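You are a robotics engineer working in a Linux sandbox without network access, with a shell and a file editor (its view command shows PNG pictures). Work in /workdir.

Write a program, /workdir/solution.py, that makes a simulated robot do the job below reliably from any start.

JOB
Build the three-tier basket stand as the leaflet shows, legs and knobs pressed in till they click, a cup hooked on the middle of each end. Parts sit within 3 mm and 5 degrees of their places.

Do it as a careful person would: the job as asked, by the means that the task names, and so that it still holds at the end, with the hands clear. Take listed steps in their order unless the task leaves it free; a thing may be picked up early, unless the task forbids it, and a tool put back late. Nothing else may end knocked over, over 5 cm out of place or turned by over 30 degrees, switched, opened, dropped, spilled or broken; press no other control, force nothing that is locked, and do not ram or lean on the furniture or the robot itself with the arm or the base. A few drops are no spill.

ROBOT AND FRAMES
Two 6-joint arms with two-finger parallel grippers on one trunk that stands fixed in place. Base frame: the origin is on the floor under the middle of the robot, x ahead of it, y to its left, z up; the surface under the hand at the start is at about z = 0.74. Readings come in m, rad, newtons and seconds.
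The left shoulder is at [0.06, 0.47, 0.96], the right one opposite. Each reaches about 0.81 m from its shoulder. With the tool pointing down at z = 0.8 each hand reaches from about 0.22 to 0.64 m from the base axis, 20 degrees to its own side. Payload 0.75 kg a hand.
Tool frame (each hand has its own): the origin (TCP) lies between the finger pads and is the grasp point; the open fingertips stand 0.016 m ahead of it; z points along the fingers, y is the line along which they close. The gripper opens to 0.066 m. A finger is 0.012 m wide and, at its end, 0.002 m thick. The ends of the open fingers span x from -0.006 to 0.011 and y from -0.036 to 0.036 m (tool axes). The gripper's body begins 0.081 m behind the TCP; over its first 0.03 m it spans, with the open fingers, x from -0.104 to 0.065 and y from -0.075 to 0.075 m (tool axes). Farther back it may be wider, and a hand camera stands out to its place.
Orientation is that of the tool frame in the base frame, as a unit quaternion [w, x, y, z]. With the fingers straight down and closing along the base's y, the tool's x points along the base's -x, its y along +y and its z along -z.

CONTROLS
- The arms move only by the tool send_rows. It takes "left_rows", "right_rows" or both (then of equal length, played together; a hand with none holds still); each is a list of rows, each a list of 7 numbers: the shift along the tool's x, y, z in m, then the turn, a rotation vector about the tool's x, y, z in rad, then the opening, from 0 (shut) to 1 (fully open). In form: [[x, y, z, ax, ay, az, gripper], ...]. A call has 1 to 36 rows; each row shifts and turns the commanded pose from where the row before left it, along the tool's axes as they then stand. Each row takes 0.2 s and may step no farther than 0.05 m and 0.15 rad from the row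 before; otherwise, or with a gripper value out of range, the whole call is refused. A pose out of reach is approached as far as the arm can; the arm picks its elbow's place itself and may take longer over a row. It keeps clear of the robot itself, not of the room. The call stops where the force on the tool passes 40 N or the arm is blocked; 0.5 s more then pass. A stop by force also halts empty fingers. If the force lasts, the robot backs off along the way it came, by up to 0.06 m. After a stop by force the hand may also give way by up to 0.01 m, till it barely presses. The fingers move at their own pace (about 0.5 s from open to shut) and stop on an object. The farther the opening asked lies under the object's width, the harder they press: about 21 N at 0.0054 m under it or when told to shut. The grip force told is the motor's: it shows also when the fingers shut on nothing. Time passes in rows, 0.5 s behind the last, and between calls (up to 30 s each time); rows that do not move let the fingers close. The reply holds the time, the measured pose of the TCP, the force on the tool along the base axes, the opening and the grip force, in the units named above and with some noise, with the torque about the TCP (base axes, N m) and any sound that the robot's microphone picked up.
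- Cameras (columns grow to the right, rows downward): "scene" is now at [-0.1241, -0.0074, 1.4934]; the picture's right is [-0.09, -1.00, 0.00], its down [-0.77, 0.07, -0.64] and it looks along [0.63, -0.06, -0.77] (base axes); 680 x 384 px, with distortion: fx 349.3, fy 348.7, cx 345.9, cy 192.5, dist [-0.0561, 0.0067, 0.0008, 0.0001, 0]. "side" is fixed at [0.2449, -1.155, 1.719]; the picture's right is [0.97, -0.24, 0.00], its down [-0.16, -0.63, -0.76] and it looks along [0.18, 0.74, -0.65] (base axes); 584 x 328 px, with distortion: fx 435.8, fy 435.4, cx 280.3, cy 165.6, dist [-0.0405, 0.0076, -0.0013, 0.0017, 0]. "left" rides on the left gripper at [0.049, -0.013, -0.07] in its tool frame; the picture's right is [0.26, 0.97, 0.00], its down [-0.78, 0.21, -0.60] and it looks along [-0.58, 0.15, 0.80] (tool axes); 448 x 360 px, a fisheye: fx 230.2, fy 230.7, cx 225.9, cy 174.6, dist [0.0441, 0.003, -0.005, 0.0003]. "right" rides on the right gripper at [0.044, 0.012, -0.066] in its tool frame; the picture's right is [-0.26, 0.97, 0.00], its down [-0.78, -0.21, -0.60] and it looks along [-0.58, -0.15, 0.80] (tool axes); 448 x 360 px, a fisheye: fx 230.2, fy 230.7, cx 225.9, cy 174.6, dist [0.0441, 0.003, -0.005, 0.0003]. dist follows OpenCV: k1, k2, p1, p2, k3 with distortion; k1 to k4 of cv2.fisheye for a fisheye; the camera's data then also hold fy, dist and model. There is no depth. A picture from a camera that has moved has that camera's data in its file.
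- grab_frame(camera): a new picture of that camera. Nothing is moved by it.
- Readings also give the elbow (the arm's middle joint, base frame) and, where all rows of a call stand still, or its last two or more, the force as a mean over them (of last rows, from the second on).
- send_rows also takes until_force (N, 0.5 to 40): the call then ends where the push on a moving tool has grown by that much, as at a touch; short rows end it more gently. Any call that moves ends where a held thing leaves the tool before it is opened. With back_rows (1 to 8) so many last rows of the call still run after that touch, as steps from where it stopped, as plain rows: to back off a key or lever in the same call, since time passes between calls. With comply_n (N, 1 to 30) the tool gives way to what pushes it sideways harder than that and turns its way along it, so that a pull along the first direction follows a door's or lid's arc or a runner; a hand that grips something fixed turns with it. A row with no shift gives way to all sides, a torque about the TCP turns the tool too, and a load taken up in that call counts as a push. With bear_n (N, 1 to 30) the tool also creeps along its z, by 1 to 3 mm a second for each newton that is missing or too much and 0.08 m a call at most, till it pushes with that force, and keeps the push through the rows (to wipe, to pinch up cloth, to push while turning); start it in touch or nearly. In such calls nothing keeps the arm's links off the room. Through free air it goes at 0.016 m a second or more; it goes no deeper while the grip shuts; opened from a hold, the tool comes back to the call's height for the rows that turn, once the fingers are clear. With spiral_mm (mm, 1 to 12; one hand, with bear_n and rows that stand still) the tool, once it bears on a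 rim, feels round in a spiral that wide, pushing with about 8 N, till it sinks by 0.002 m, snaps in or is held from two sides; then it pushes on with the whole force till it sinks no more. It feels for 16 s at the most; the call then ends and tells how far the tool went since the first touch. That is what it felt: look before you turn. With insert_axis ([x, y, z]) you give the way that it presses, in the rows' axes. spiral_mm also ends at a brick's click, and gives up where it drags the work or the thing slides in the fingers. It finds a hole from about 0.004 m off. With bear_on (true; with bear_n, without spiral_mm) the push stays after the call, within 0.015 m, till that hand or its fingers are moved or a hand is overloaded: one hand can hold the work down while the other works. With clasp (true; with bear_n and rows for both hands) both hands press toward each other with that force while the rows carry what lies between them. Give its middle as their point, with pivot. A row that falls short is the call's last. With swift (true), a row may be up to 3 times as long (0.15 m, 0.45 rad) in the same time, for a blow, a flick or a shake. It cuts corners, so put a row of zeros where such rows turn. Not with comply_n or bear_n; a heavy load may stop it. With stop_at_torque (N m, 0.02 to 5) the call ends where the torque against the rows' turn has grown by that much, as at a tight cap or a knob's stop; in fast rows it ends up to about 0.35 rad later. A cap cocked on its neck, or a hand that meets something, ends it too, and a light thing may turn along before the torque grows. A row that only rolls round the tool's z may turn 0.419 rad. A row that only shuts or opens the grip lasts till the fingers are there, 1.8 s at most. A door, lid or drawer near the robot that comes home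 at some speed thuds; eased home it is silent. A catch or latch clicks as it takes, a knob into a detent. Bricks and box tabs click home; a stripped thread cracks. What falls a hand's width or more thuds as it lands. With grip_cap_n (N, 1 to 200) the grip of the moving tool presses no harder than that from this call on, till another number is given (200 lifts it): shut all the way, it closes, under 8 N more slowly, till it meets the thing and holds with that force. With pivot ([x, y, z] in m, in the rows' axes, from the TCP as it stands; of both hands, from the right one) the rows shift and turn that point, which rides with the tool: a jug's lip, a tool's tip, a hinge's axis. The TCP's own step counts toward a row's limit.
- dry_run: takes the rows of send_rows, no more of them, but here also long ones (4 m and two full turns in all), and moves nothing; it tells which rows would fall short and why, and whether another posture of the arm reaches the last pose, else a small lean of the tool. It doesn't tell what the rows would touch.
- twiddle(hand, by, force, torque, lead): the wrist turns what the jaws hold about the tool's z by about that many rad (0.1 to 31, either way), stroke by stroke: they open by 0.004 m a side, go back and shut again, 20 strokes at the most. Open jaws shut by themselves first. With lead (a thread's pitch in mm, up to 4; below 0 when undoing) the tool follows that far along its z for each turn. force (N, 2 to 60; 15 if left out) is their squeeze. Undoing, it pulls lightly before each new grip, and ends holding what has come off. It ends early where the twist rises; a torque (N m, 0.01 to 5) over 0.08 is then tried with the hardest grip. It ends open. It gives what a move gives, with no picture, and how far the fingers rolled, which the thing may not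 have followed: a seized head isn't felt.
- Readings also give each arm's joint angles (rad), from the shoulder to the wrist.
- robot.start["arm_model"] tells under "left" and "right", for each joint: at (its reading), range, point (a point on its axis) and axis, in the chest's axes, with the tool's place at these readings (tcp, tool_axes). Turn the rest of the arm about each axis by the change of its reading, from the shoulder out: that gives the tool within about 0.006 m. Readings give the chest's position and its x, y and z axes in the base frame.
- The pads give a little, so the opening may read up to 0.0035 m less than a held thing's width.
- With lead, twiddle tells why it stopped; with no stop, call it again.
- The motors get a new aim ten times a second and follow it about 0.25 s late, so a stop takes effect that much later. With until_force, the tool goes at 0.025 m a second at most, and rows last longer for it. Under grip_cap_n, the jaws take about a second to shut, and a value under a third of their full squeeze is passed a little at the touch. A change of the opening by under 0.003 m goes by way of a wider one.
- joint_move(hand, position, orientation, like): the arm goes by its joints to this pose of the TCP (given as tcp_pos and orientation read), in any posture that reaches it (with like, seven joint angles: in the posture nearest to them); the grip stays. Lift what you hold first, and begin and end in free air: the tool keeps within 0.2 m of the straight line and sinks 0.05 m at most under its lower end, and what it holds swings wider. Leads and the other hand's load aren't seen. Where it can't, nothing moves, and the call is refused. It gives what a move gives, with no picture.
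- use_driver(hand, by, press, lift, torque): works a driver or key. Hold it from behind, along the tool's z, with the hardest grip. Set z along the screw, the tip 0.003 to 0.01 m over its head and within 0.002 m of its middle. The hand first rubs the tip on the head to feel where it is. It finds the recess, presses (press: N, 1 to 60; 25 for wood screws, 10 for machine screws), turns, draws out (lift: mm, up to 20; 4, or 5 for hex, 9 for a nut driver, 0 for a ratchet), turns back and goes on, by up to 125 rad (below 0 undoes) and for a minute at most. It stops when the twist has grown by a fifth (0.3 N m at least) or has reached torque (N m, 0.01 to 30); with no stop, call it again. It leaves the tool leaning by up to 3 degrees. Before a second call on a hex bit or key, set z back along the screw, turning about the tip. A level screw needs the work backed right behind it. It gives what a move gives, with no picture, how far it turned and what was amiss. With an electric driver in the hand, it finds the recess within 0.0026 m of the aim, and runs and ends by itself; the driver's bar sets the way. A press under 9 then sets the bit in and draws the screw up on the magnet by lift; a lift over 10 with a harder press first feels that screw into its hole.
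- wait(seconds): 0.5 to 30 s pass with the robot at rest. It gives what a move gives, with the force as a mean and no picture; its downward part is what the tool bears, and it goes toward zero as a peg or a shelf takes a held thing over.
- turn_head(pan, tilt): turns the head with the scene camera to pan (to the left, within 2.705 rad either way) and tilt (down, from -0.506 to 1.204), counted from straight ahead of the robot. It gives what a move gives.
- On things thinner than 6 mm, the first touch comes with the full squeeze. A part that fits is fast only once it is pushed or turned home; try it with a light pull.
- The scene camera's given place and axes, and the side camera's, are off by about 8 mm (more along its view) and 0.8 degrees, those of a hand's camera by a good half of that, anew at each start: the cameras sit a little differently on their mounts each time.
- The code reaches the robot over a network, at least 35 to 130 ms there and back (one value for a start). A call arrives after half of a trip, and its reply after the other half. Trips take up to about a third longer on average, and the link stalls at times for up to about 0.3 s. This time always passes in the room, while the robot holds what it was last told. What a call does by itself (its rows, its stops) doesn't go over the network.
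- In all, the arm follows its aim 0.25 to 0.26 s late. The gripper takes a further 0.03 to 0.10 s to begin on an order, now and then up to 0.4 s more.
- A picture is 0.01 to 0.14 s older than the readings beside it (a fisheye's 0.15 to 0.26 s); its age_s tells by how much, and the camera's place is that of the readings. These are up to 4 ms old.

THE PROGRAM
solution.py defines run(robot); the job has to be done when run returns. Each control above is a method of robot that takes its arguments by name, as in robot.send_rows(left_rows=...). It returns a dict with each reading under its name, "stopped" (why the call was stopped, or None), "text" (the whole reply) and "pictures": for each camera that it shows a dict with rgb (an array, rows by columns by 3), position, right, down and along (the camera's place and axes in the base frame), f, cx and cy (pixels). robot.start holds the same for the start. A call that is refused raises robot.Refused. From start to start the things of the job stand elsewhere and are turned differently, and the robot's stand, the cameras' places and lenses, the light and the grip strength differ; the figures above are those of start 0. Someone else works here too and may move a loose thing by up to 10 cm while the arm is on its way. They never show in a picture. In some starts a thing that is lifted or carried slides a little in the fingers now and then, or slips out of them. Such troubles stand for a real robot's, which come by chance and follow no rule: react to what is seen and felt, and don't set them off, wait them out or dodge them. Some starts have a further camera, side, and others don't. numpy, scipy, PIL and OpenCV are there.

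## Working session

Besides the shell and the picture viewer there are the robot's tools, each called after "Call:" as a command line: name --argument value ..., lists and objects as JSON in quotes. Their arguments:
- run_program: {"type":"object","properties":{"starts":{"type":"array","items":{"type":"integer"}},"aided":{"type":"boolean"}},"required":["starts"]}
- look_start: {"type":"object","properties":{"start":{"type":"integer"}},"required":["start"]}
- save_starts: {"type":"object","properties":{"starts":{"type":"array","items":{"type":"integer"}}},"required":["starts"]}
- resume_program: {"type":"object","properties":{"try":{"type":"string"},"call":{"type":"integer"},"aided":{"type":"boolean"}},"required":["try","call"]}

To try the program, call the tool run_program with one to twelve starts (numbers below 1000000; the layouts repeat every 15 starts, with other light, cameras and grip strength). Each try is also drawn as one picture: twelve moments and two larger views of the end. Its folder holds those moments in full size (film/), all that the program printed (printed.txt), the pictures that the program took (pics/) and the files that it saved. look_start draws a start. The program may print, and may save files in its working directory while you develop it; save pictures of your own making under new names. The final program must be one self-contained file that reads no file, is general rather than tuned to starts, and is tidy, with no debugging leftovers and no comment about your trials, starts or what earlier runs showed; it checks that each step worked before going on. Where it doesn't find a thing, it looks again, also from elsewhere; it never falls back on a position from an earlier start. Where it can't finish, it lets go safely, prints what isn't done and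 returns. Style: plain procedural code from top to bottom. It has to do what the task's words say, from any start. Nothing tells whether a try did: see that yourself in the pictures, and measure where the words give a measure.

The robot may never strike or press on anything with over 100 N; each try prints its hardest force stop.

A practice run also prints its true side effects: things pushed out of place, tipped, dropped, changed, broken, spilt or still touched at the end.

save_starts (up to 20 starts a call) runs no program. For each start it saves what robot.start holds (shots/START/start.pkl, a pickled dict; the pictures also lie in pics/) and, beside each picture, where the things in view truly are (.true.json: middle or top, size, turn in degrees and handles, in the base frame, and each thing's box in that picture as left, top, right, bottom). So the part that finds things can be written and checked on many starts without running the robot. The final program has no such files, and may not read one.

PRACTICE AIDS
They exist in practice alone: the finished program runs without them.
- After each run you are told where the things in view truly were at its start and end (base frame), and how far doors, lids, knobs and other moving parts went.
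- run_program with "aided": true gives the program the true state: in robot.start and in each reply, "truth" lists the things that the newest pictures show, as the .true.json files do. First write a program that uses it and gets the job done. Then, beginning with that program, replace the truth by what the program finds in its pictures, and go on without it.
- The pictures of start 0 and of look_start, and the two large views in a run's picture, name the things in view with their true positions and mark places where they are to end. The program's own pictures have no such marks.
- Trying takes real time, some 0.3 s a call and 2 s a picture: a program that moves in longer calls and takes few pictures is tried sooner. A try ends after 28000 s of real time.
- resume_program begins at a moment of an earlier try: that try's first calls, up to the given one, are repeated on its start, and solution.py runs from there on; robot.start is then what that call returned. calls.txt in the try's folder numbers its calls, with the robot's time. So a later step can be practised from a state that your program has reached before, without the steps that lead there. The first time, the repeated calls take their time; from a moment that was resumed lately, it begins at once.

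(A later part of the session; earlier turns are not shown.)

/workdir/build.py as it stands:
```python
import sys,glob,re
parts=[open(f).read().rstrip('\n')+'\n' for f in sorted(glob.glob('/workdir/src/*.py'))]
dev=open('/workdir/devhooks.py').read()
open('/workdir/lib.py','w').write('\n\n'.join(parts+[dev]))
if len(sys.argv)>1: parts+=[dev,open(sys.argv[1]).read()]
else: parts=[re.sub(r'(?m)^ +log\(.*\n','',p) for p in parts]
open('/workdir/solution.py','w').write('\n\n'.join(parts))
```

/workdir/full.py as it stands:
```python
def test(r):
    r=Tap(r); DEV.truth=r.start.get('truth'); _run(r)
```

```bash
cd /workdir; cat runs/054_start84/dev.txt | grep -e found -e relay -e Again -e plan | cut -c1-150 | head; python3 build.py full.py; mkdir -p old/v055; cp -r src solution.py old/v055/; df -h /workdir | tail -1
```

```text
[9] found knob 0.68[ 454. -204.  779.]/150 0.45[ 455. -210.  747.]/0 0.34x[353.  42. 739.]/0 0.32[ 663. -280.  751.]/0
[15] found knob 0.60[ 454. -202.  778.]/148 0.60[ 454. -202.  778.]/148 0.19[ 455. -208.  748.]/0
[15] plan knob at [ 454.4 -201.6  778.4] NONE
[15] relay knob by right cost 4.84 tilt 2.4 to [ 422.6 -330.6  758.8] lean 1.6
[44] found knob 0.64x[ 417. -313.  744.]/27 0.51[ 407. -313.  747.]/0 0.24[ 599. -119.  946.]/0 0.15[ 598. -174.  947.]/0
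[50] found knob 0.65[ 421. -329.  760.]/89 0.45[ 403. -316.  780.]/163 0.33[ 407. -313.  747.]/0
[50] plan knob at [ 421.2 -328.7  759.7] right cost 2.90 tilt 0.9
[78] plan knob at [352.8  51.2 743.9] right cost 0.49 tilt 0.4
[106] plan knob at [371.6 -14.  751.8] right cost 0.46 tilt 0.3
[136] plan cup at [485.6  36.1 752.1] right cost 1.57 tilt 0.7
/dev/vda        252G   12G   70G  15% /
```

Call:
run_program --starts '[87,88,89,90,91,92,93,94,95,96,97,98]'

```text
start 87: the program ran to its end; ended at 932 s after 551 calls; force stops 0; side effects: none; picture: runs/055_start87/film.png
truly, at the start (base frame, m): yellow tier basket middle [0.408, 0.111, 0.766], turned -170.0 degrees; green tier basket middle [0.434, -0.406, 0.766], turned 82.0 degrees; hook-on cup middle [0.583, -0.502, 0.769], turned -85.0 degrees; hook-on cup middle [0.594, 0.251, 0.771], turned -140.0 degrees; push-in leg middle [0.565, 0.035, 0.793], turned -90.0 degrees; push-in leg middle [0.565, 0.082, 0.793], turned -90.0 degrees; push-in leg middle [0.565, 0.129, 0.793], turned -90.0 degrees; push-in leg middle [0.565, 0.176, 0.793], turned -90.0 degrees; push-in leg middle [0.565, -0.255, 0.793], turned -90.0 degrees; push-in leg middle [0.565, -0.302, 0.793], turned -90.0 degrees; push-in leg middle [0.565, -0.349, 0.793], turned -90.0 degrees; push-in leg middle [0.565, -0.396, 0.793], turned -90.0 degrees; corner knob middle [0.397, -0.185, 0.764], turned -163.0 degrees; corner knob middle [0.39, -0.266, 0.764], turned 129.0 degrees; corner knob middle [0.444, -0.246, 0.764], turned -91.0 degrees; corner knob middle [0.392, -0.099, 0.764], turned 98.0 degrees
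truly, at the end (base frame, m): yellow tier basket middle [0.501, -0.111, 0.862], turned -91.0 degrees; green tier basket middle [0.501, -0.111, 0.957], turned 89.0 degrees; hook-on cup middle [0.5, -0.226, 0.955], turned -91.0 degrees; hook-on cup middle [0.503, 0.004, 0.955], turned 89.0 degrees; push-in leg middle [0.563, -0.022, 0.815], turned -121.0 degrees; push-in leg middle [0.442, -0.02, 0.815], turned -81.0 degrees; push-in leg middle [0.563, -0.021, 0.91], turned -151.0 degrees; push-in leg middle [0.442, -0.02, 0.91], turned -88.0 degrees; push-in leg middle [0.56, -0.203, 0.815], turned -10.0 degrees; push-in leg middle [0.439, -0.201, 0.815], turned -121.0 degrees; push-in leg middle [0.44, -0.201, 0.91], turned -40.0 degrees; push-in leg middle [0.56, -0.202, 0.91], turned -129.0 degrees; corner knob middle [0.563, -0.021, 0.978], turned -144.0 degrees; corner knob middle [0.44, -0.2, 0.978], turned 168.0 degrees; corner knob middle [0.561, -0.202, 0.978], turned -171.0 degrees; corner knob middle [0.442, -0.019, 0.978], turned 167.0 degrees
end call 551 t 931.7 cpu 92 MB 301

start 88: the program ran to its end; ended at 980 s after 598 calls; force stops 0; side effects: none; picture: runs/055_start88/film.png
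truly, at the start (base frame, m): yellow tier basket middle [0.35, 0.224, 0.766], turned 77.0 degrees; green tier basket middle [0.367, -0.376, 0.766], turned 88.0 degrees; hook-on cup middle [0.58, -0.388, 0.768], turned 71.0 degrees; hook-on cup middle [0.334, 0.051, 0.771], turned 79.0 degrees; push-in leg middle [0.515, 0.085, 0.793], turned -90.0 degrees; push-in leg middle [0.515, 0.132, 0.793], turned -90.0 degrees; push-in leg middle [0.515, 0.179, 0.793], turned -90.0 degrees; push-in leg middle [0.515, 0.226, 0.793], turned -90.0 degrees; push-in leg middle [0.515, -0.205, 0.793], turned -90.0 degrees; push-in leg middle [0.515, -0.252, 0.793], turned -90.0 degrees; push-in leg middle [0.515, -0.299, 0.793], turned -90.0 degrees; push-in leg middle [0.515, -0.346, 0.793], turned -90.0 degrees; corner knob middle [0.351, -0.04, 0.764], turned 127.0 degrees; corner knob middle [0.246, -0.226, 0.755], turned 84.0 degrees; corner knob middle [0.25, -0.267, 0.755], turned 85.0 degrees; corner knob middle [0.27, -0.182, 0.764], turned -80.0 degrees
truly, at the end (base frame, m): yellow tier basket middle [0.444, -0.059, 0.862], turned -91.0 degrees; green tier basket middle [0.444, -0.059, 0.957], turned -91.0 degrees; hook-on cup middle [0.441, -0.174, 0.955], turned -91.0 degrees; hook-on cup middle [0.447, 0.056, 0.955], turned 89.0 degrees; push-in leg middle [0.507, 0.03, 0.815], turned -51.0 degrees; push-in leg middle [0.386, 0.033, 0.815], turned -62.0 degrees; push-in leg middle [0.386, 0.033, 0.91], turned -122.0 degrees; push-in leg middle [0.507, 0.03, 0.91], turned -50.0 degrees; push-in leg middle [0.381, -0.148, 0.815], turned -102.0 degrees; push-in leg middle [0.502, -0.151, 0.815], turned -112.0 degrees; push-in leg middle [0.382, -0.148, 0.91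], turned -23.0 degrees; push-in leg middle [0.503, -0.151, 0.91], turned -139.0 degrees; corner knob middle [0.507, 0.03, 0.978], turned 107.0 degrees; corner knob middle [0.382, -0.148, 0.978], turned 55.0 degrees; corner knob middle [0.503, -0.151, 0.978], turned -56.0 degrees; corner knob middle [0.386, 0.033, 0.978], turned -151.0 degrees
end call 598 t 979.8 cpu 88 MB 299

start 89: the program ran to its end; ended at 1085 s after 658 calls; force stops 0; side effects: none; picture: runs/055_start89/film.png
truly, at the start (base frame, m): yellow tier basket middle [0.423, 0.171, 0.766], turned -104.0 degrees; green tier basket middle [0.429, -0.396, 0.766], turned 105.0 degrees; hook-on cup middle [0.66, -0.56, 0.762], turned 134.0 degrees; hook-on cup middle [0.596, 0.289, 0.768], turned 150.0 degrees; push-in leg middle [0.565, 0.035, 0.793], turned -90.0 degrees; push-in leg middle [0.565, 0.082, 0.793], turned -90.0 degrees; push-in leg middle [0.565, 0.129, 0.793], turned -90.0 degrees; push-in leg middle [0.565, 0.176, 0.793], turned -90.0 degrees; push-in leg middle [0.565, -0.255, 0.793], turned -90.0 degrees; push-in leg middle [0.565, -0.302, 0.793], turned -90.0 degrees; push-in leg middle [0.565, -0.349, 0.793], turned -90.0 degrees; push-in leg middle [0.565, -0.396, 0.793], turned -90.0 degrees; corner knob middle [0.599, -0.129, 0.764], turned 146.0 degrees; corner knob middle [0.312, -0.233, 0.764], turned -170.0 degrees; corner knob middle [0.358, 0.023, 0.764], turned 45.0 degrees; corner knob middle [0.293, -0.337, 0.755], turned -116.0 degrees
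truly, at the end (base frame, m): yellow tier basket middle [0.504, -0.107, 0.862], turned -92.0 degrees; green tier basket middle [0.504, -0.106, 0.957], turned -92.0 degrees; hook-on cup middle [0.5, -0.221, 0.955], turned -92.0 degrees; hook-on cup middle [0.508, 0.008, 0.955], turned 88.0 degrees; push-in leg middle [0.568, -0.019, 0.815], turned -123.0 degrees; push-in leg middle [0.447, -0.014, 0.815], turned -83.0 degrees; push-in leg middle [0.568, -0.019, 0.91], turned -151.0 degrees; push-in leg middle [0.447, -0.014, 0.91], turned -96.0 degrees; push-in leg middle [0.561, -0.2, 0.815], turned -12.0 degrees; push-in leg middle [0.44, -0.195, 0.815], turned -131.0 degrees; push-in leg middle [0.44, -0.195, 0.91], turned -42.0 degrees; push-in leg middle [0.561, -0.2, 0.91], turned -122.0 degrees; corner knob middle [0.561, -0.199, 0.978], turned -116.0 degrees; corner knob middle [0.448, -0.014, 0.978], turned 117.0 degrees; corner knob middle [0.568, -0.018, 0.978], turned -127.0 degrees; corner knob middle [0.44, -0.195, 0.978], turned 93.0 degrees
386 Again, since the knob isn't where it was.
end call 658 t 1085.2 cpu 113 MB 302

start 90: the program ran to its end; ended at 1101 s after 654 calls; force stops 0; side effects: none; picture: runs/055_start90/film.png
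truly, at the start (base frame, m): yellow tier basket middle [0.403, 0.241, 0.766], turned -47.0 degrees; green tier basket middle [0.41, -0.365, 0.766], turned -90.0 degrees; hook-on cup middle [0.508, -0.568, 0.762], turned -168.0 degrees; hook-on cup middle [0.662, 0.276, 0.762], turned -15.0 degrees; push-in leg middle [0.565, 0.035, 0.793], turned -90.0 degrees; push-in leg middle [0.565, 0.082, 0.793], turned -90.0 degrees; push-in leg middle [0.565, 0.129, 0.793], turned -90.0 degrees; push-in leg middle [0.565, 0.176, 0.793], turned -90.0 degrees; push-in leg middle [0.565, -0.255, 0.793], turned -90.0 degrees; push-in leg middle [0.565, -0.302, 0.793], turned -90.0 degrees; push-in leg middle [0.565, -0.349, 0.793], turned -90.0 degrees; push-in leg middle [0.565, -0.396, 0.793], turned -90.0 degrees; corner knob middle [0.597, -0.101, 0.764], turned -159.0 degrees; corner knob middle [0.311, -0.243, 0.764], turned -24.0 degrees; corner knob middle [0.448, 0.022, 0.764], turned -152.0 degrees; corner knob middle [0.401, -0.062, 0.764], turned 9.0 degrees
truly, at the end (base frame, m): yellow tier basket middle [0.5, -0.109, 0.862], turned -89.0 degrees; green tier basket middle [0.5, -0.108, 0.957], turned 91.0 degrees; hook-on cup middle [0.503, -0.223, 0.955], turned -89.0 degrees; hook-on cup middle [0.496, 0.007, 0.955], turned 91.0 degrees; push-in leg middle [0.558, -0.017, 0.815], turned -118.0 degrees; push-in leg middle [0.437, -0.02, 0.815], turned -80.0 degrees; push-in leg middle [0.558, -0.017, 0.91], turned -149.0 degrees; push-in leg middle [0.437, -0.02, 0.91], turned -87.0 degrees; push-in leg middle [0.441, -0.201, 0.815], turned -99.0 degrees; push-in leg middle [0.562, -0.198, 0.815], turned -118.0 degrees; push-in leg middle [0.441, -0.201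, 0.91], turned -65.0 degrees; push-in leg middle [0.562, -0.197, 0.91], turned -119.0 degrees; corner knob middle [0.562, -0.197, 0.978], turned -137.0 degrees; corner knob middle [0.442, -0.2, 0.978], turned 178.0 degrees; corner knob middle [0.558, -0.016, 0.978], turned -101.0 degrees; corner knob middle [0.437, -0.019, 0.978], turned 70.0 degrees
259 Again, since the yellow basket missed a leg.
end call 654 t 1101.4 cpu 93 MB 300

start 91: the program ran to its end; ended at 983 s after 614 calls; force stops 0; side effects: none; picture: runs/055_start91/film.png
truly, at the start (base frame, m): yellow tier basket middle [0.41, 0.145, 0.766], turned -90.0 degrees; green tier basket middle [0.392, -0.332, 0.766], turned 12.0 degrees; hook-on cup middle [0.557, -0.58, 0.762], turned -173.0 degrees; hook-on cup middle [0.548, 0.298, 0.767], turned -43.0 degrees; push-in leg middle [0.565, 0.035, 0.793], turned -90.0 degrees; push-in leg middle [0.565, 0.082, 0.793], turned -90.0 degrees; push-in leg middle [0.565, 0.129, 0.793], turned -90.0 degrees; push-in leg middle [0.565, 0.176, 0.793], turned -90.0 degrees; push-in leg middle [0.565, -0.255, 0.793], turned -90.0 degrees; push-in leg middle [0.565, -0.302, 0.793], turned -90.0 degrees; push-in leg middle [0.565, -0.349, 0.793], turned -90.0 degrees; push-in leg middle [0.565, -0.396, 0.793], turned -90.0 degrees; corner knob middle [0.35, -0.105, 0.764], turned 98.0 degrees; corner knob middle [0.303, 0.129, 0.755], turned 156.0 degrees; corner knob middle [0.294, -0.065, 0.755], turned 50.0 degrees; corner knob middle [0.378, -0.142, 0.764], turned 16.0 degrees
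truly, at the end (base frame, m): yellow tier basket middle [0.498, -0.115, 0.862], turned -89.0 degrees; green tier basket middle [0.498, -0.114, 0.957], turned -89.0 degrees; hook-on cup middle [0.5, -0.229, 0.955], turned -89.0 degrees; hook-on cup middle [0.495, 0.001, 0.955], turned 91.0 degrees; push-in leg middle [0.556, -0.023, 0.815], turned -122.0 degrees; push-in leg middle [0.435, -0.026, 0.815], turned -81.0 degrees; push-in leg middle [0.435, -0.025, 0.91], turned -102.0 degrees; push-in leg middle [0.556, -0.023, 0.91], turned -60.0 degrees; push-in leg middle [0.56, -0.204, 0.815], turned -8.0 degrees; push-in leg middle [0.439, -0.207, 0.815], turned -119.0 degrees; push-in leg middle [0.56, -0.204, 0.91], turned 22.0 degrees; push-in leg middle [0.439, -0.206, 0.91], turned -38.0 degrees; corner knob middle [0.44, -0.206, 0.978], turned 60.0 degrees; corner knob middle [0.556, -0.022, 0.978], turned -94.0 degrees; corner knob middle [0.435, -0.025, 0.978], turned 72.0 degrees; corner knob middle [0.561, -0.203, 0.978], turned 48.0 degrees
end call 614 t 983.1 cpu 96 MB 301

start 92: the program ran to its end; ended at 896 s after 561 calls; force stops 0; side effects: none; picture: runs/055_start92/film.png
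truly, at the start (base frame, m): yellow tier basket middle [0.373, 0.116, 0.766], turned 88.0 degrees; green tier basket middle [0.391, -0.454, 0.766], turned -175.0 degrees; hook-on cup middle [0.366, -0.257, 0.771], turned -36.0 degrees; hook-on cup middle [0.522, 0.359, 0.762], turned 54.0 degrees; push-in leg middle [0.565, 0.035, 0.793], turned -90.0 degrees; push-in leg middle [0.565, 0.082, 0.793], turned -90.0 degrees; push-in leg middle [0.565, 0.129, 0.793], turned -90.0 degrees; push-in leg middle [0.565, 0.176, 0.793], turned -90.0 degrees; push-in leg middle [0.565, -0.255, 0.793], turned -90.0 degrees; push-in leg middle [0.565, -0.302, 0.793], turned -90.0 degrees; push-in leg middle [0.565, -0.349, 0.793], turned -90.0 degrees; push-in leg middle [0.565, -0.396, 0.793], turned -90.0 degrees; corner knob middle [0.304, -0.229, 0.755], turned 17.0 degrees; corner knob middle [0.604, -0.243, 0.764], turned 10.0 degrees; corner knob middle [0.389, -0.163, 0.764], turned -36.0 degrees; corner knob middle [0.481, 0.044, 0.764], turned -155.0 degrees
truly, at the end (base frame, m): yellow tier basket middle [0.499, -0.109, 0.862], turned 90.0 degrees; green tier basket middle [0.499, -0.109, 0.957], turned -90.0 degrees; hook-on cup middle [0.499, -0.224, 0.955], turned -90.0 degrees; hook-on cup middle [0.5, 0.006, 0.955], turned 90.0 degrees; push-in leg middle [0.56, -0.019, 0.815], turned -120.0 degrees; push-in leg middle [0.439, -0.018, 0.815], turned -61.0 degrees; push-in leg middle [0.56, -0.019, 0.91], turned -151.0 degrees; push-in leg middle [0.439, -0.018, 0.91], turned -101.0 degrees; push-in leg middle [0.438, -0.199, 0.815], turned -100.0 degrees; push-in leg middle [0.559, -0.2, 0.815], turned -151.0 degrees; push-in leg middle [0.438, -0.199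, 0.91], turned -50.0 degrees; push-in leg middle [0.559, -0.2, 0.91], turned -121.0 degrees; corner knob middle [0.438, -0.199, 0.978], turned -3.0 degrees; corner knob middle [0.559, -0.2, 0.978], turned -49.0 degrees; corner knob middle [0.439, -0.018, 0.978], turned 32.0 degrees; corner knob middle [0.56, -0.019, 0.978], turned -94.0 degrees
end call 561 t 896.2 cpu 87 MB 301

start 93: the program ran to its end; ended at 1035 s after 639 calls; force stops 0; side effects: none; picture: runs/055_start93/film.png
truly, at the start (base frame, m): yellow tier basket middle [0.418, 0.218, 0.766], turned 81.0 degrees; green tier basket middle [0.41, -0.353, 0.766], turned 139.0 degrees; hook-on cup middle [0.615, -0.459, 0.762], turned -48.0 degrees; hook-on cup middle [0.675, 0.354, 0.762], turned -82.0 degrees; push-in leg middle [0.565, 0.085, 0.793], turned -90.0 degrees; push-in leg middle [0.565, 0.132, 0.793], turned -90.0 degrees; push-in leg middle [0.565, 0.179, 0.793], turned -90.0 degrees; push-in leg middle [0.565, 0.226, 0.793], turned -90.0 degrees; push-in leg middle [0.565, -0.205, 0.793], turned -90.0 degrees; push-in leg middle [0.565, -0.252, 0.793], turned -90.0 degrees; push-in leg middle [0.565, -0.299, 0.793], turned -90.0 degrees; push-in leg middle [0.565, -0.346, 0.793], turned -90.0 degrees; corner knob middle [0.299, 0.166, 0.755], turned 67.0 degrees; corner knob middle [0.331, 0.066, 0.764], turned -176.0 degrees; corner knob middle [0.3, 0.117, 0.755], turned -5.0 degrees; corner knob middle [0.608, -0.057, 0.764], turned -64.0 degrees
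truly, at the end (base frame, m): yellow tier basket middle [0.504, -0.061, 0.862], turned 89.0 degrees; green tier basket middle [0.504, -0.061, 0.957], turned -91.0 degrees; hook-on cup middle [0.502, -0.176, 0.955], turned -91.0 degrees; hook-on cup middle [0.506, 0.054, 0.955], turned 89.0 degrees; push-in leg middle [0.567, 0.028, 0.815], turned -130.0 degrees; push-in leg middle [0.446, 0.031, 0.815], turned -62.0 degrees; push-in leg middle [0.446, 0.031, 0.91], turned -92.0 degrees; push-in leg middle [0.567, 0.028, 0.91], turned -58.0 degrees; push-in leg middle [0.442, -0.15, 0.815], turned -71.0 degrees; push-in leg middle [0.563, -0.153, 0.815], turned -112.0 degrees; push-in leg middle [0.563, -0.153, 0.91], turned 12.0 degrees; push-in leg middle [0.442, -0.15, 0.91], turned -41.0 degrees; corner knob middle [0.446, 0.031, 0.978], turned 116.0 degrees; corner knob middle [0.442, -0.15, 0.978], turned 102.0 degrees; corner knob middle [0.567, 0.028, 0.978], turned 133.0 degrees; corner knob middle [0.563, -0.152, 0.978], turned -64.0 degrees
end call 639 t 1035.0 cpu 93 MB 300

start 94: the program ran to its end; ended at 1132 s after 684 calls; force stops 0; side effects: none; picture: runs/055_start94/film.png
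truly, at the start (base frame, m): yellow tier basket middle [0.36, 0.095, 0.766], turned -90.0 degrees; green tier basket middle [0.308, -0.488, 0.766], turned -90.0 degrees; hook-on cup middle [0.542, -0.593, 0.762], turned 23.0 degrees; hook-on cup middle [0.517, 0.209, 0.771], turned -67.0 degrees; push-in leg middle [0.515, -0.015, 0.793], turned -90.0 degrees; push-in leg middle [0.515, 0.032, 0.793], turned -90.0 degrees; push-in leg middle [0.515, 0.079, 0.793], turned -90.0 degrees; push-in leg middle [0.515, 0.126, 0.793], turned -90.0 degrees; push-in leg middle [0.515, -0.305, 0.793], turned -90.0 degrees; push-in leg middle [0.515, -0.352, 0.793], turned -90.0 degrees; push-in leg middle [0.515, -0.399, 0.793], turned -90.0 degrees; push-in leg middle [0.515, -0.446, 0.793], turned -90.0 degrees; corner knob middle [0.46, 0.067, 0.764], turned -117.0 degrees; corner knob middle [0.263, -0.114, 0.764], turned 16.0 degrees; corner knob middle [0.467, -0.384, 0.764], turned 4.0 degrees; corner knob middle [0.336, -0.125, 0.764], turned -16.0 degrees
truly, at the end (base frame, m): yellow tier basket middle [0.451, -0.16, 0.862], turned -89.0 degrees; green tier basket middle [0.451, -0.16, 0.957], turned 91.0 degrees; hook-on cup middle [0.452, -0.275, 0.955], turned -89.0 degrees; hook-on cup middle [0.45, -0.045, 0.955], turned 91.0 degrees; push-in leg middle [0.511, -0.07, 0.815], turned -109.0 degrees; push-in leg middle [0.39, -0.071, 0.815], turned -69.0 degrees; push-in leg middle [0.511, -0.069, 0.91], turned -159.0 degrees; push-in leg middle [0.39, -0.071, 0.91], turned -140.0 degrees; push-in leg middle [0.512, -0.251, 0.815], turned -7.0 degrees; push-in leg middle [0.391, -0.252, 0.815], turned -130.0 degrees; push-in leg middle [0.392, -0.252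, 0.91], turned -49.0 degrees; push-in leg middle [0.513, -0.25, 0.91], turned -149.0 degrees; corner knob middle [0.511, -0.069, 0.978], turned 164.0 degrees; corner knob middle [0.39, -0.07, 0.978], turned -23.0 degrees; corner knob middle [0.513, -0.25, 0.978], turned 35.0 degrees; corner knob middle [0.392, -0.251, 0.978], turned 32.0 degrees
455 Again, since the knob isn't where it was.
end call 684 t 1132.5 cpu 124 MB 300

start 95: the program ran to its end; ended at 1043 s after 613 calls; force stops 0; side effects: none; picture: runs/055_start95/film.png
truly, at the start (base frame, m): yellow tier basket middle [0.396, 0.298, 0.766], turned 118.0 degrees; green tier basket middle [0.41, -0.265, 0.766], turned -90.0 degrees; hook-on cup middle [0.52, -0.4, 0.77], turned -167.0 degrees; hook-on cup middle [0.638, 0.363, 0.767], turned -77.0 degrees; push-in leg middle [0.565, 0.135, 0.793], turned -90.0 degrees; push-in leg middle [0.565, 0.182, 0.793], turned -90.0 degrees; push-in leg middle [0.565, 0.229, 0.793], turned -90.0 degrees; push-in leg middle [0.565, 0.276, 0.793], turned -90.0 degrees; push-in leg middle [0.565, -0.155, 0.793], turned -90.0 degrees; push-in leg middle [0.565, -0.202, 0.793], turned -90.0 degrees; push-in leg middle [0.565, -0.249, 0.793], turned -90.0 degrees; push-in leg middle [0.565, -0.296, 0.793], turned -90.0 degrees; corner knob middle [0.298, -0.229, 0.755], turned 8.0 degrees; corner knob middle [0.29, 0.13, 0.755], turned 24.0 degrees; corner knob middle [0.522, 0.131, 0.764], turned -115.0 degrees; corner knob middle [0.51, -0.142, 0.764], turned 161.0 degrees
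truly, at the end (base frame, m): yellow tier basket middle [0.5, -0.011, 0.862], turned -90.0 degrees; green tier basket middle [0.5, -0.01, 0.957], turned 90.0 degrees; hook-on cup middle [0.501, -0.125, 0.955], turned -90.0 degrees; hook-on cup middle [0.502, 0.105, 0.955], turned 90.0 degrees; push-in leg middle [0.561, 0.079, 0.815], turned -169.0 degrees; push-in leg middle [0.44, 0.08, 0.815], turned -70.0 degrees; push-in leg middle [0.44, 0.08, 0.91], turned -119.0 degrees; push-in leg middle [0.561, 0.079, 0.91], turned -70.0 degrees; push-in leg middle [0.439, -0.101, 0.815], turned -90.0 degrees; push-in leg middle [0.56, -0.102, 0.815], turned -120.0 degrees; push-in leg middle [0.439, -0.101, 0.91], turned -70.0 degrees; push-in leg middle [0.56, -0.101, 0.91], turned -110.0 degrees; corner knob middle [0.44, -0.101, 0.978], turned -22.0 degrees; corner knob middle [0.44, 0.08, 0.978], turned 64.0 degrees; corner knob middle [0.561, 0.08, 0.978], turned -46.0 degrees; corner knob middle [0.561, -0.101, 0.978], turned 92.0 degrees
end call 613 t 1042.7 cpu 89 MB 301

start 96: the program ran to its end; ended at 968 s after 588 calls; force stops 0; side effects: none; picture: runs/055_start96/film.png
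truly, at the start (base frame, m): yellow tier basket middle [0.346, 0.241, 0.766], turned -168.0 degrees; green tier basket middle [0.297, -0.367, 0.766], turned 90.0 degrees; hook-on cup middle [0.5, -0.429, 0.771], turned -22.0 degrees; hook-on cup middle [0.643, 0.283, 0.762], turned 125.0 degrees; push-in leg middle [0.515, 0.085, 0.793], turned -90.0 degrees; push-in leg middle [0.515, 0.132, 0.793], turned -90.0 degrees; push-in leg middle [0.515, 0.179, 0.793], turned -90.0 degrees; push-in leg middle [0.515, 0.226, 0.793], turned -90.0 degrees; push-in leg middle [0.515, -0.205, 0.793], turned -90.0 degrees; push-in leg middle [0.515, -0.252, 0.793], turned -90.0 degrees; push-in leg middle [0.515, -0.299, 0.793], turned -90.0 degrees; push-in leg middle [0.515, -0.346, 0.793], turned -90.0 degrees; corner knob middle [0.399, 0.068, 0.764], turned 28.0 degrees; corner knob middle [0.467, -0.276, 0.764], turned -53.0 degrees; corner knob middle [0.559, 0.119, 0.764], turned -99.0 degrees; corner knob middle [0.401, -0.375, 0.764], turned 115.0 degrees
truly, at the end (base frame, m): yellow tier basket middle [0.453, -0.06, 0.862], turned 89.0 degrees; green tier basket middle [0.453, -0.06, 0.957], turned -91.0 degrees; hook-on cup middle [0.45, -0.175, 0.955], turned -91.0 degrees; hook-on cup middle [0.455, 0.055, 0.955], turned 89.0 degrees; push-in leg middle [0.515, 0.03, 0.815], turned -52.0 degrees; push-in leg middle [0.394, 0.032, 0.815], turned -62.0 degrees; push-in leg middle [0.515, 0.029, 0.91], turned -161.0 degrees; push-in leg middle [0.394, 0.032, 0.91], turned -92.0 degrees; push-in leg middle [0.39, -0.149, 0.815], turned -93.0 degrees; push-in leg middle [0.511, -0.151, 0.815], turned -103.0 degrees; push-in leg middle [0.39, -0.149, 0.91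], turned -35.0 degrees; push-in leg middle [0.511, -0.152, 0.91], turned -142.0 degrees; corner knob middle [0.394, 0.031, 0.978], turned -3.0 degrees; corner knob middle [0.511, -0.152, 0.978], turned -104.0 degrees; corner knob middle [0.515, 0.029, 0.978], turned -51.0 degrees; corner knob middle [0.39, -0.15, 0.978], turned -147.0 degrees
481 Again, since the knob has come loose.
end call 588 t 967.5 cpu 81 MB 300

start 97: the program ran to its end; ended at 1027 s after 602 calls; force stops 0; side effects: none; picture: runs/055_start97/film.png
truly, at the start (base frame, m): yellow tier basket middle [0.403, 0.351, 0.766], turned -103.0 degrees; green tier basket middle [0.41, -0.265, 0.766], turned -90.0 degrees; hook-on cup middle [0.476, -0.464, 0.762], turned -29.0 degrees; hook-on cup middle [0.545, 0.353, 0.771], turned -71.0 degrees; push-in leg middle [0.565, 0.135, 0.793], turned -90.0 degrees; push-in leg middle [0.565, 0.182, 0.793], turned -90.0 degrees; push-in leg middle [0.565, 0.229, 0.793], turned -90.0 degrees; push-in leg middle [0.565, 0.276, 0.793], turned -90.0 degrees; push-in leg middle [0.565, -0.155, 0.793], turned -90.0 degrees; push-in leg middle [0.565, -0.202, 0.793], turned -90.0 degrees; push-in leg middle [0.565, -0.249, 0.793], turned -90.0 degrees; push-in leg middle [0.565, -0.296, 0.793], turned -90.0 degrees; corner knob middle [0.365, 0.194, 0.764], turned 115.0 degrees; corner knob middle [0.315, 0.072, 0.764], turned -18.0 degrees; corner knob middle [0.399, 0.063, 0.764], turned -30.0 degrees; corner knob middle [0.397, 0.105, 0.764], turned -169.0 degrees
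truly, at the end (base frame, m): yellow tier basket middle [0.503, -0.007, 0.862], turned 89.0 degrees; green tier basket middle [0.503, -0.007, 0.957], turned 89.0 degrees; hook-on cup middle [0.502, -0.122, 0.955], turned -91.0 degrees; hook-on cup middle [0.505, 0.108, 0.955], turned 89.0 degrees; push-in leg middle [0.564, 0.082, 0.815], turned -161.0 degrees; push-in leg middle [0.443, 0.084, 0.815], turned -53.0 degrees; push-in leg middle [0.443, 0.084, 0.91], turned -111.0 degrees; push-in leg middle [0.564, 0.083, 0.91], turned -70.0 degrees; push-in leg middle [0.441, -0.097, 0.815], turned -89.0 degrees; push-in leg middle [0.562, -0.099, 0.815], turned -121.0 degrees; push-in leg middle [0.562, -0.098, 0.91], turned -11.0 degrees; push-in leg middle [0.441, -0.097, 0.91], turned -45.0 degrees; corner knob middle [0.443, 0.084, 0.978], turned -96.0 degrees; corner knob middle [0.441, -0.097, 0.978], turned 11.0 degrees; corner knob middle [0.562, -0.098, 0.978], turned -10.0 degrees; corner knob middle [0.564, 0.083, 0.978], turned -180.0 degrees
end call 602 t 1027.3 cpu 89 MB 300

start 98: the program ran to its end; ended at 950 s after 583 calls; force stops 0; side effects: none; picture: runs/055_start98/film.png
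truly, at the start (base frame, m): yellow tier basket middle [0.366, 0.145, 0.766], turned -172.0 degrees; green tier basket middle [0.332, -0.436, 0.766], turned 95.0 degrees; hook-on cup middle [0.543, -0.534, 0.771], turned -113.0 degrees; hook-on cup middle [0.376, 0.295, 0.762], turned 26.0 degrees; push-in leg middle [0.515, -0.015, 0.793], turned -90.0 degrees; push-in leg middle [0.515, 0.032, 0.793], turned -90.0 degrees; push-in leg middle [0.515, 0.079, 0.793], turned -90.0 degrees; push-in leg middle [0.515, 0.126, 0.793], turned -90.0 degrees; push-in leg middle [0.515, -0.305, 0.793], turned -90.0 degrees; push-in leg middle [0.515, -0.352, 0.793], turned -90.0 degrees; push-in leg middle [0.515, -0.399, 0.793], turned -90.0 degrees; push-in leg middle [0.515, -0.446, 0.793], turned -90.0 degrees; corner knob middle [0.472, 0.005, 0.764], turned -109.0 degrees; corner knob middle [0.33, -0.254, 0.764], turned 85.0 degrees; corner knob middle [0.278, -0.162, 0.764], turned 61.0 degrees; corner knob middle [0.353, -0.11, 0.764], turned 56.0 degrees
truly, at the end (base frame, m): yellow tier basket middle [0.448, -0.156, 0.862], turned 90.0 degrees; green tier basket middle [0.448, -0.156, 0.957], turned -90.0 degrees; hook-on cup middle [0.447, -0.271, 0.955], turned -90.0 degrees; hook-on cup middle [0.448, -0.041, 0.955], turned 90.0 degrees; push-in leg middle [0.509, -0.066, 0.815], turned -96.0 degrees; push-in leg middle [0.388, -0.066, 0.815], turned -72.0 degrees; push-in leg middle [0.509, -0.066, 0.91], turned -150.0 degrees; push-in leg middle [0.388, -0.066, 0.91], turned -90.0 degrees; push-in leg middle [0.509, -0.247, 0.815], turned -19.0 degrees; push-in leg middle [0.388, -0.247, 0.815], turned -140.0 degrees; push-in leg middle [0.388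, -0.247, 0.91], turned -59.0 degrees; push-in leg middle [0.509, -0.247, 0.91], turned -149.0 degrees; corner knob middle [0.509, -0.066, 0.978], turned -69.0 degrees; corner knob middle [0.509, -0.247, 0.978], turned 105.0 degrees; corner knob middle [0.388, -0.246, 0.978], turned 81.0 degrees; corner knob middle [0.388, -0.065, 0.978], turned 126.0 degrees
343 Again, since the green basket isn't where it was.
end call 583 t 950.1 cpu 88 MB 299
```

```bash
cd /workdir; awk -F'[][]' '$2>=462&&$2<=520{print} /Again/{print}' runs/055_start96/dev.txt | cut -c1-150; echo; awk -F'[][]' '$2>=216&&$2<=295{print} /Again/{print}' runs/055_start90/dev.txt | cut -c1-100
```

```text
[462] advance [0.  0.3 0.6] F[-3. -0.  2.]
[463] advance [-0.1  0.6  0.2] F[-3.  0.  1.]
[464] grip 18.2 [0.1 0.9 0.8]
[466] load knob 0.49 [-1.1  0.  -2.1  0.   0.2 -0.1]
[470] load knob 0.46 [-1.9 -0.  -0.3  0.   0.2 -0.1]
[471] lineup [0.7 0.3 0.3] F[0. 1. 1.]
[472] lineup [-0.1  0.8 -0.4] F[ 6.  2. -0.]
[473] advance [-0.2 -0.2  0.1] F[-0. -1.  2.]
[474] advance [-0.3 -0.1  0.5] F[0. 0. 1.]
[475] advance [ 0.2 -0.6  1.7] F[-2. -1.  2.]
[476] advance [ 0.7 -0.3 -0.1] F[ 1. -0.  1.]
[477] advance [ 0.  -0.1  1.3] F[4. 1. 1.]
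[477] enter [-0.1 -0.1  3.3] F[ 3.  -2.9  1.2] set()
[478] send_rows HEARD snap STOPPED None
[478] press [ 0.1  0.4 -1.8] F[-0.7 -2.3  8.1] {'snap'}
[479] send_rows HEARD pop STOPPED None
Again, since the knob has come loose.
[481] plan knob at [397.8  30.  960.5] right cost 0.70 tilt 0.6
[484] relocate knob 0.56 [ 0.9  1.1  0.6 -0.  -0.   0. ]
[485] lineup [ 0.  -1.6 -0.7] F[-6. -1. -1.]
[486] lineup [1.1 0.3 0.7] F[-3. -0. -1.]
[487] advance [-1.2 -1.2  0.3] F[-6. -0. -2.]
[488] advance [-1.3 -1.1 -0.6] F[-6. -0. -1.]
[489] advance [0.1 0.1 0.2] F[-5. -1. -1.]
[490] advance [0.  0.3 0.4] F[-5.  0. -1.]
[491] grip 18.2 [-0.5  0.6  0.1]
[493] load knob 0.51 [-0.   0.  -3.8 -0.1  0.1  0.1]
[497] load knob 0.53 [ 0.2  0.2 -3.5 -0.1  0.2  0. ]
[498] lineup [-0.2  0.2 -0.3] F[ 3. -0.  1.]
[499] lineup [-0.2  1.3 -1.7] F[2. 0. 2.]
[500] lineup [-0.8  1.6 -2. ] F[-4.  0. -1.]
[501] lineup [-0.   1.4  0.8] F[1. 0. 0.]
[502] lineup [-0.5 -0.2 -0.1] F[ 2. -0. -0.]
[503] advance [ 0.2 -0.5 -0.1] F[ 3. -0.  2.]
[504] advance [ 0.1 -0.3  2.1] F[-2.  1.  2.]
[505] advance [ 0.5 -0.4  2.5] F[1. 0. 2.]
[506] advance [ 0.2 -0.5  2.5] F[ 3. -0.  1.]
[506] enter [ 0.6 -0.2  4.5] F[2.2 2.6 0.8] set()
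[507] press [-0.7 -0.3 -1.8] F[-0.8  1.5  5.3] set()
[508] press [-1.1 -0.2 -2. ] F[-0.4  1.7  7.9] set()
[509] send_rows HEARD snap STOPPED None
[509] press [-1.4 -0.8 -3.5] F[ 1.4  2.7 11.8] {'snap'}
[512] done knob
[515] plan cup at [ 500.6 -436.   749.5] right cost 0.50 tilt 0.0
[518] relocate cup 0.85 [-0.3  0.1 -0.6  4.2  2.6 -2.8]
[519] lineup [-2.9 -0.1 -0.5] F[-0. -0.  1.]
[520] lineup [-2.1 -0.1 -0.7] F[-4.  0.  1.]

[217] plan yellow basket at [400.8 241.7 747. ] left cost 1.97 tilt 0.6
[223] close [ 0.5  0.4  0.9 -0.   0.  -0.3] [95, 1, 9]
[224] lineup [ 0.6 -1.3 -0.2] F[ 1. -1.  2.]
[225] lineup [ 0.6 -1.1  1. ] F[ 0. -1.  2.]
[226] advance [-0.   0.6 -0.5] F[ 1. -1.  2.]
[227] advance [ 0.1 -0.1  0.3] F[ 0. -0.  1.]
[228] advance [-0.1  0.6 -2.2] F[-0. -0.  2.]
[229] advance [-0.3 -0.  -0.5] F[-0. -0.  1.]
[230] grip 2.0 [0.2 0.6 0.8]
[232] held [ 0.2 -0.6  1.1  2.8  2.1  3.2] [58, 0, 6]
[234] held [ 0.3  0.6 -0.2  0.6  2.2  2.4] [57, 0, 6]
[235] lineup [-0.2 -0.  -0.9] F[-3.  1.  0.]
[236] lineup [-0.2 -0.3  1. ] F[ 1. -0. -1.]
[237] advance [ 0.4 -0.5 -0.2] F[ 6. -1.  1.]
[238] advance [ 0.7 -0.6  2.7] F[ 2. -1. -0.]
[239] advance [-1.1  0.2  2.7] F[-7.  1. -0.]
[240] advance [-0.7  0.7  3.7] F[-8.  0.  1.]
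[241] stir [ 0.8 -0.6  0.8] F[-9.  0. -2.]
[242] advance [0.4 0.1 2.9] F[-7.  1. -1.]
[243] advance [2.1 0.  6. ] F[ 1. -0. -1.]
[244] stir [-1.4  0.5  1.5] F[-8.  2. -1.]
[245] advance [0.9 0.2 3.4] F[-1.  1.  0.]
[246] advance [1.1 0.3 5.1] F[-1.  0. -0.]
[247] stir [-0.3  0.5  1.2] F[-6.  0. -1.]
[248] advance [-0.   0.   3.2] F[-7.  1. -1.]
[249] advance [0.8 0.4 4.6] F[0. 1. 0.]
[250] held [ 0.3  0.2  0.1  3.8 -0.1  0.9] [58, 0, 6]
[250] highest 17.2
[253] held [ 0.   0.3 -0.3  0.2  1.9  2.1] [59, 0, 6]
[255] advance [-0.6 -0.1  1.8] F[-0.  1.  2.]
[256] advance [ 0.3 -0.5  3.1] F[-0.  0.  0.]
Again, since the yellow basket missed a leg.
[262] plan yellow basket at [400.8 240.7 747.2] left cost 1.95 tilt 0.6
[267] close [ 0.4 -0.   1.  -0.   0.   0.3] [93, 1, 9]
[268] lineup [-1.3  1.1 -0.7] F[ 1. -0.  1.]
[269] lineup [-0.7  0.5 -0.5] F[-2.  1.  1.]
[270] advance [-0.9  1.  -0.7] F[-1.  0.  2.]
[271] advance [-1.7 -1.   1.4] F[-2.  0.  1.]
[272] advance [-1.5 -1.7  0.5] F[-1. -0.  1.]
[273] advance [ 0.5 -0.4 -1.4] F[-0. -0.  0.]
[275] grip 2.0 [-1.6 -0.6 -0.6]
[277] held [ 0.6 -0.5  0.8  2.5  0.3  2.2] [57, 0, 6]
[279] held [ 0.1  0.4 -0.3  0.9  1.5  0.3] [57, 0, 7]
[280] lineup [0.8 2.3 0.5] F[-0. -1. -0.]
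[281] lineup [0.6 1.6 3.4] F[ 9.  0. -0.]
[282] lineup [-0.3  1.5  0.9] F[-7.  1. -2.]
[283] lineup [-0.3  0.8 -1. ] F[-9.  1. -1.]
[284] advance [ 0.7 -0.9 -0.3] F[ 2. -0.  1.]
[285] advance [ 0.4 -0.8 -1.1] F[ 5. -2.  6.]
[286] advance [-1.6 -0.9 -1.5] F[-7.  0. -1.]
[287] advance [-1.  -0.5 -0.9] F[ 3. -0. -2.]
[288] advance [-1.3  0.3  0.3] F[-8.  0. -1.]
[289] advance [ 1.1 -0.6  1.8] F[-5.  1. -1.]
[290] held [ 0.3  0.3  0.6  1.  -2.5 -3.9] [59, 0, 7]
[290] highest 4.0
[295] held [ 0.6  1.6  0.1 -1.9  2.  -1.5] [87, 0, 20]
[295] done yellow basket
[295] plan leg at [563.4 132.5 750. ] left cost 1.32 tilt 0.8
```

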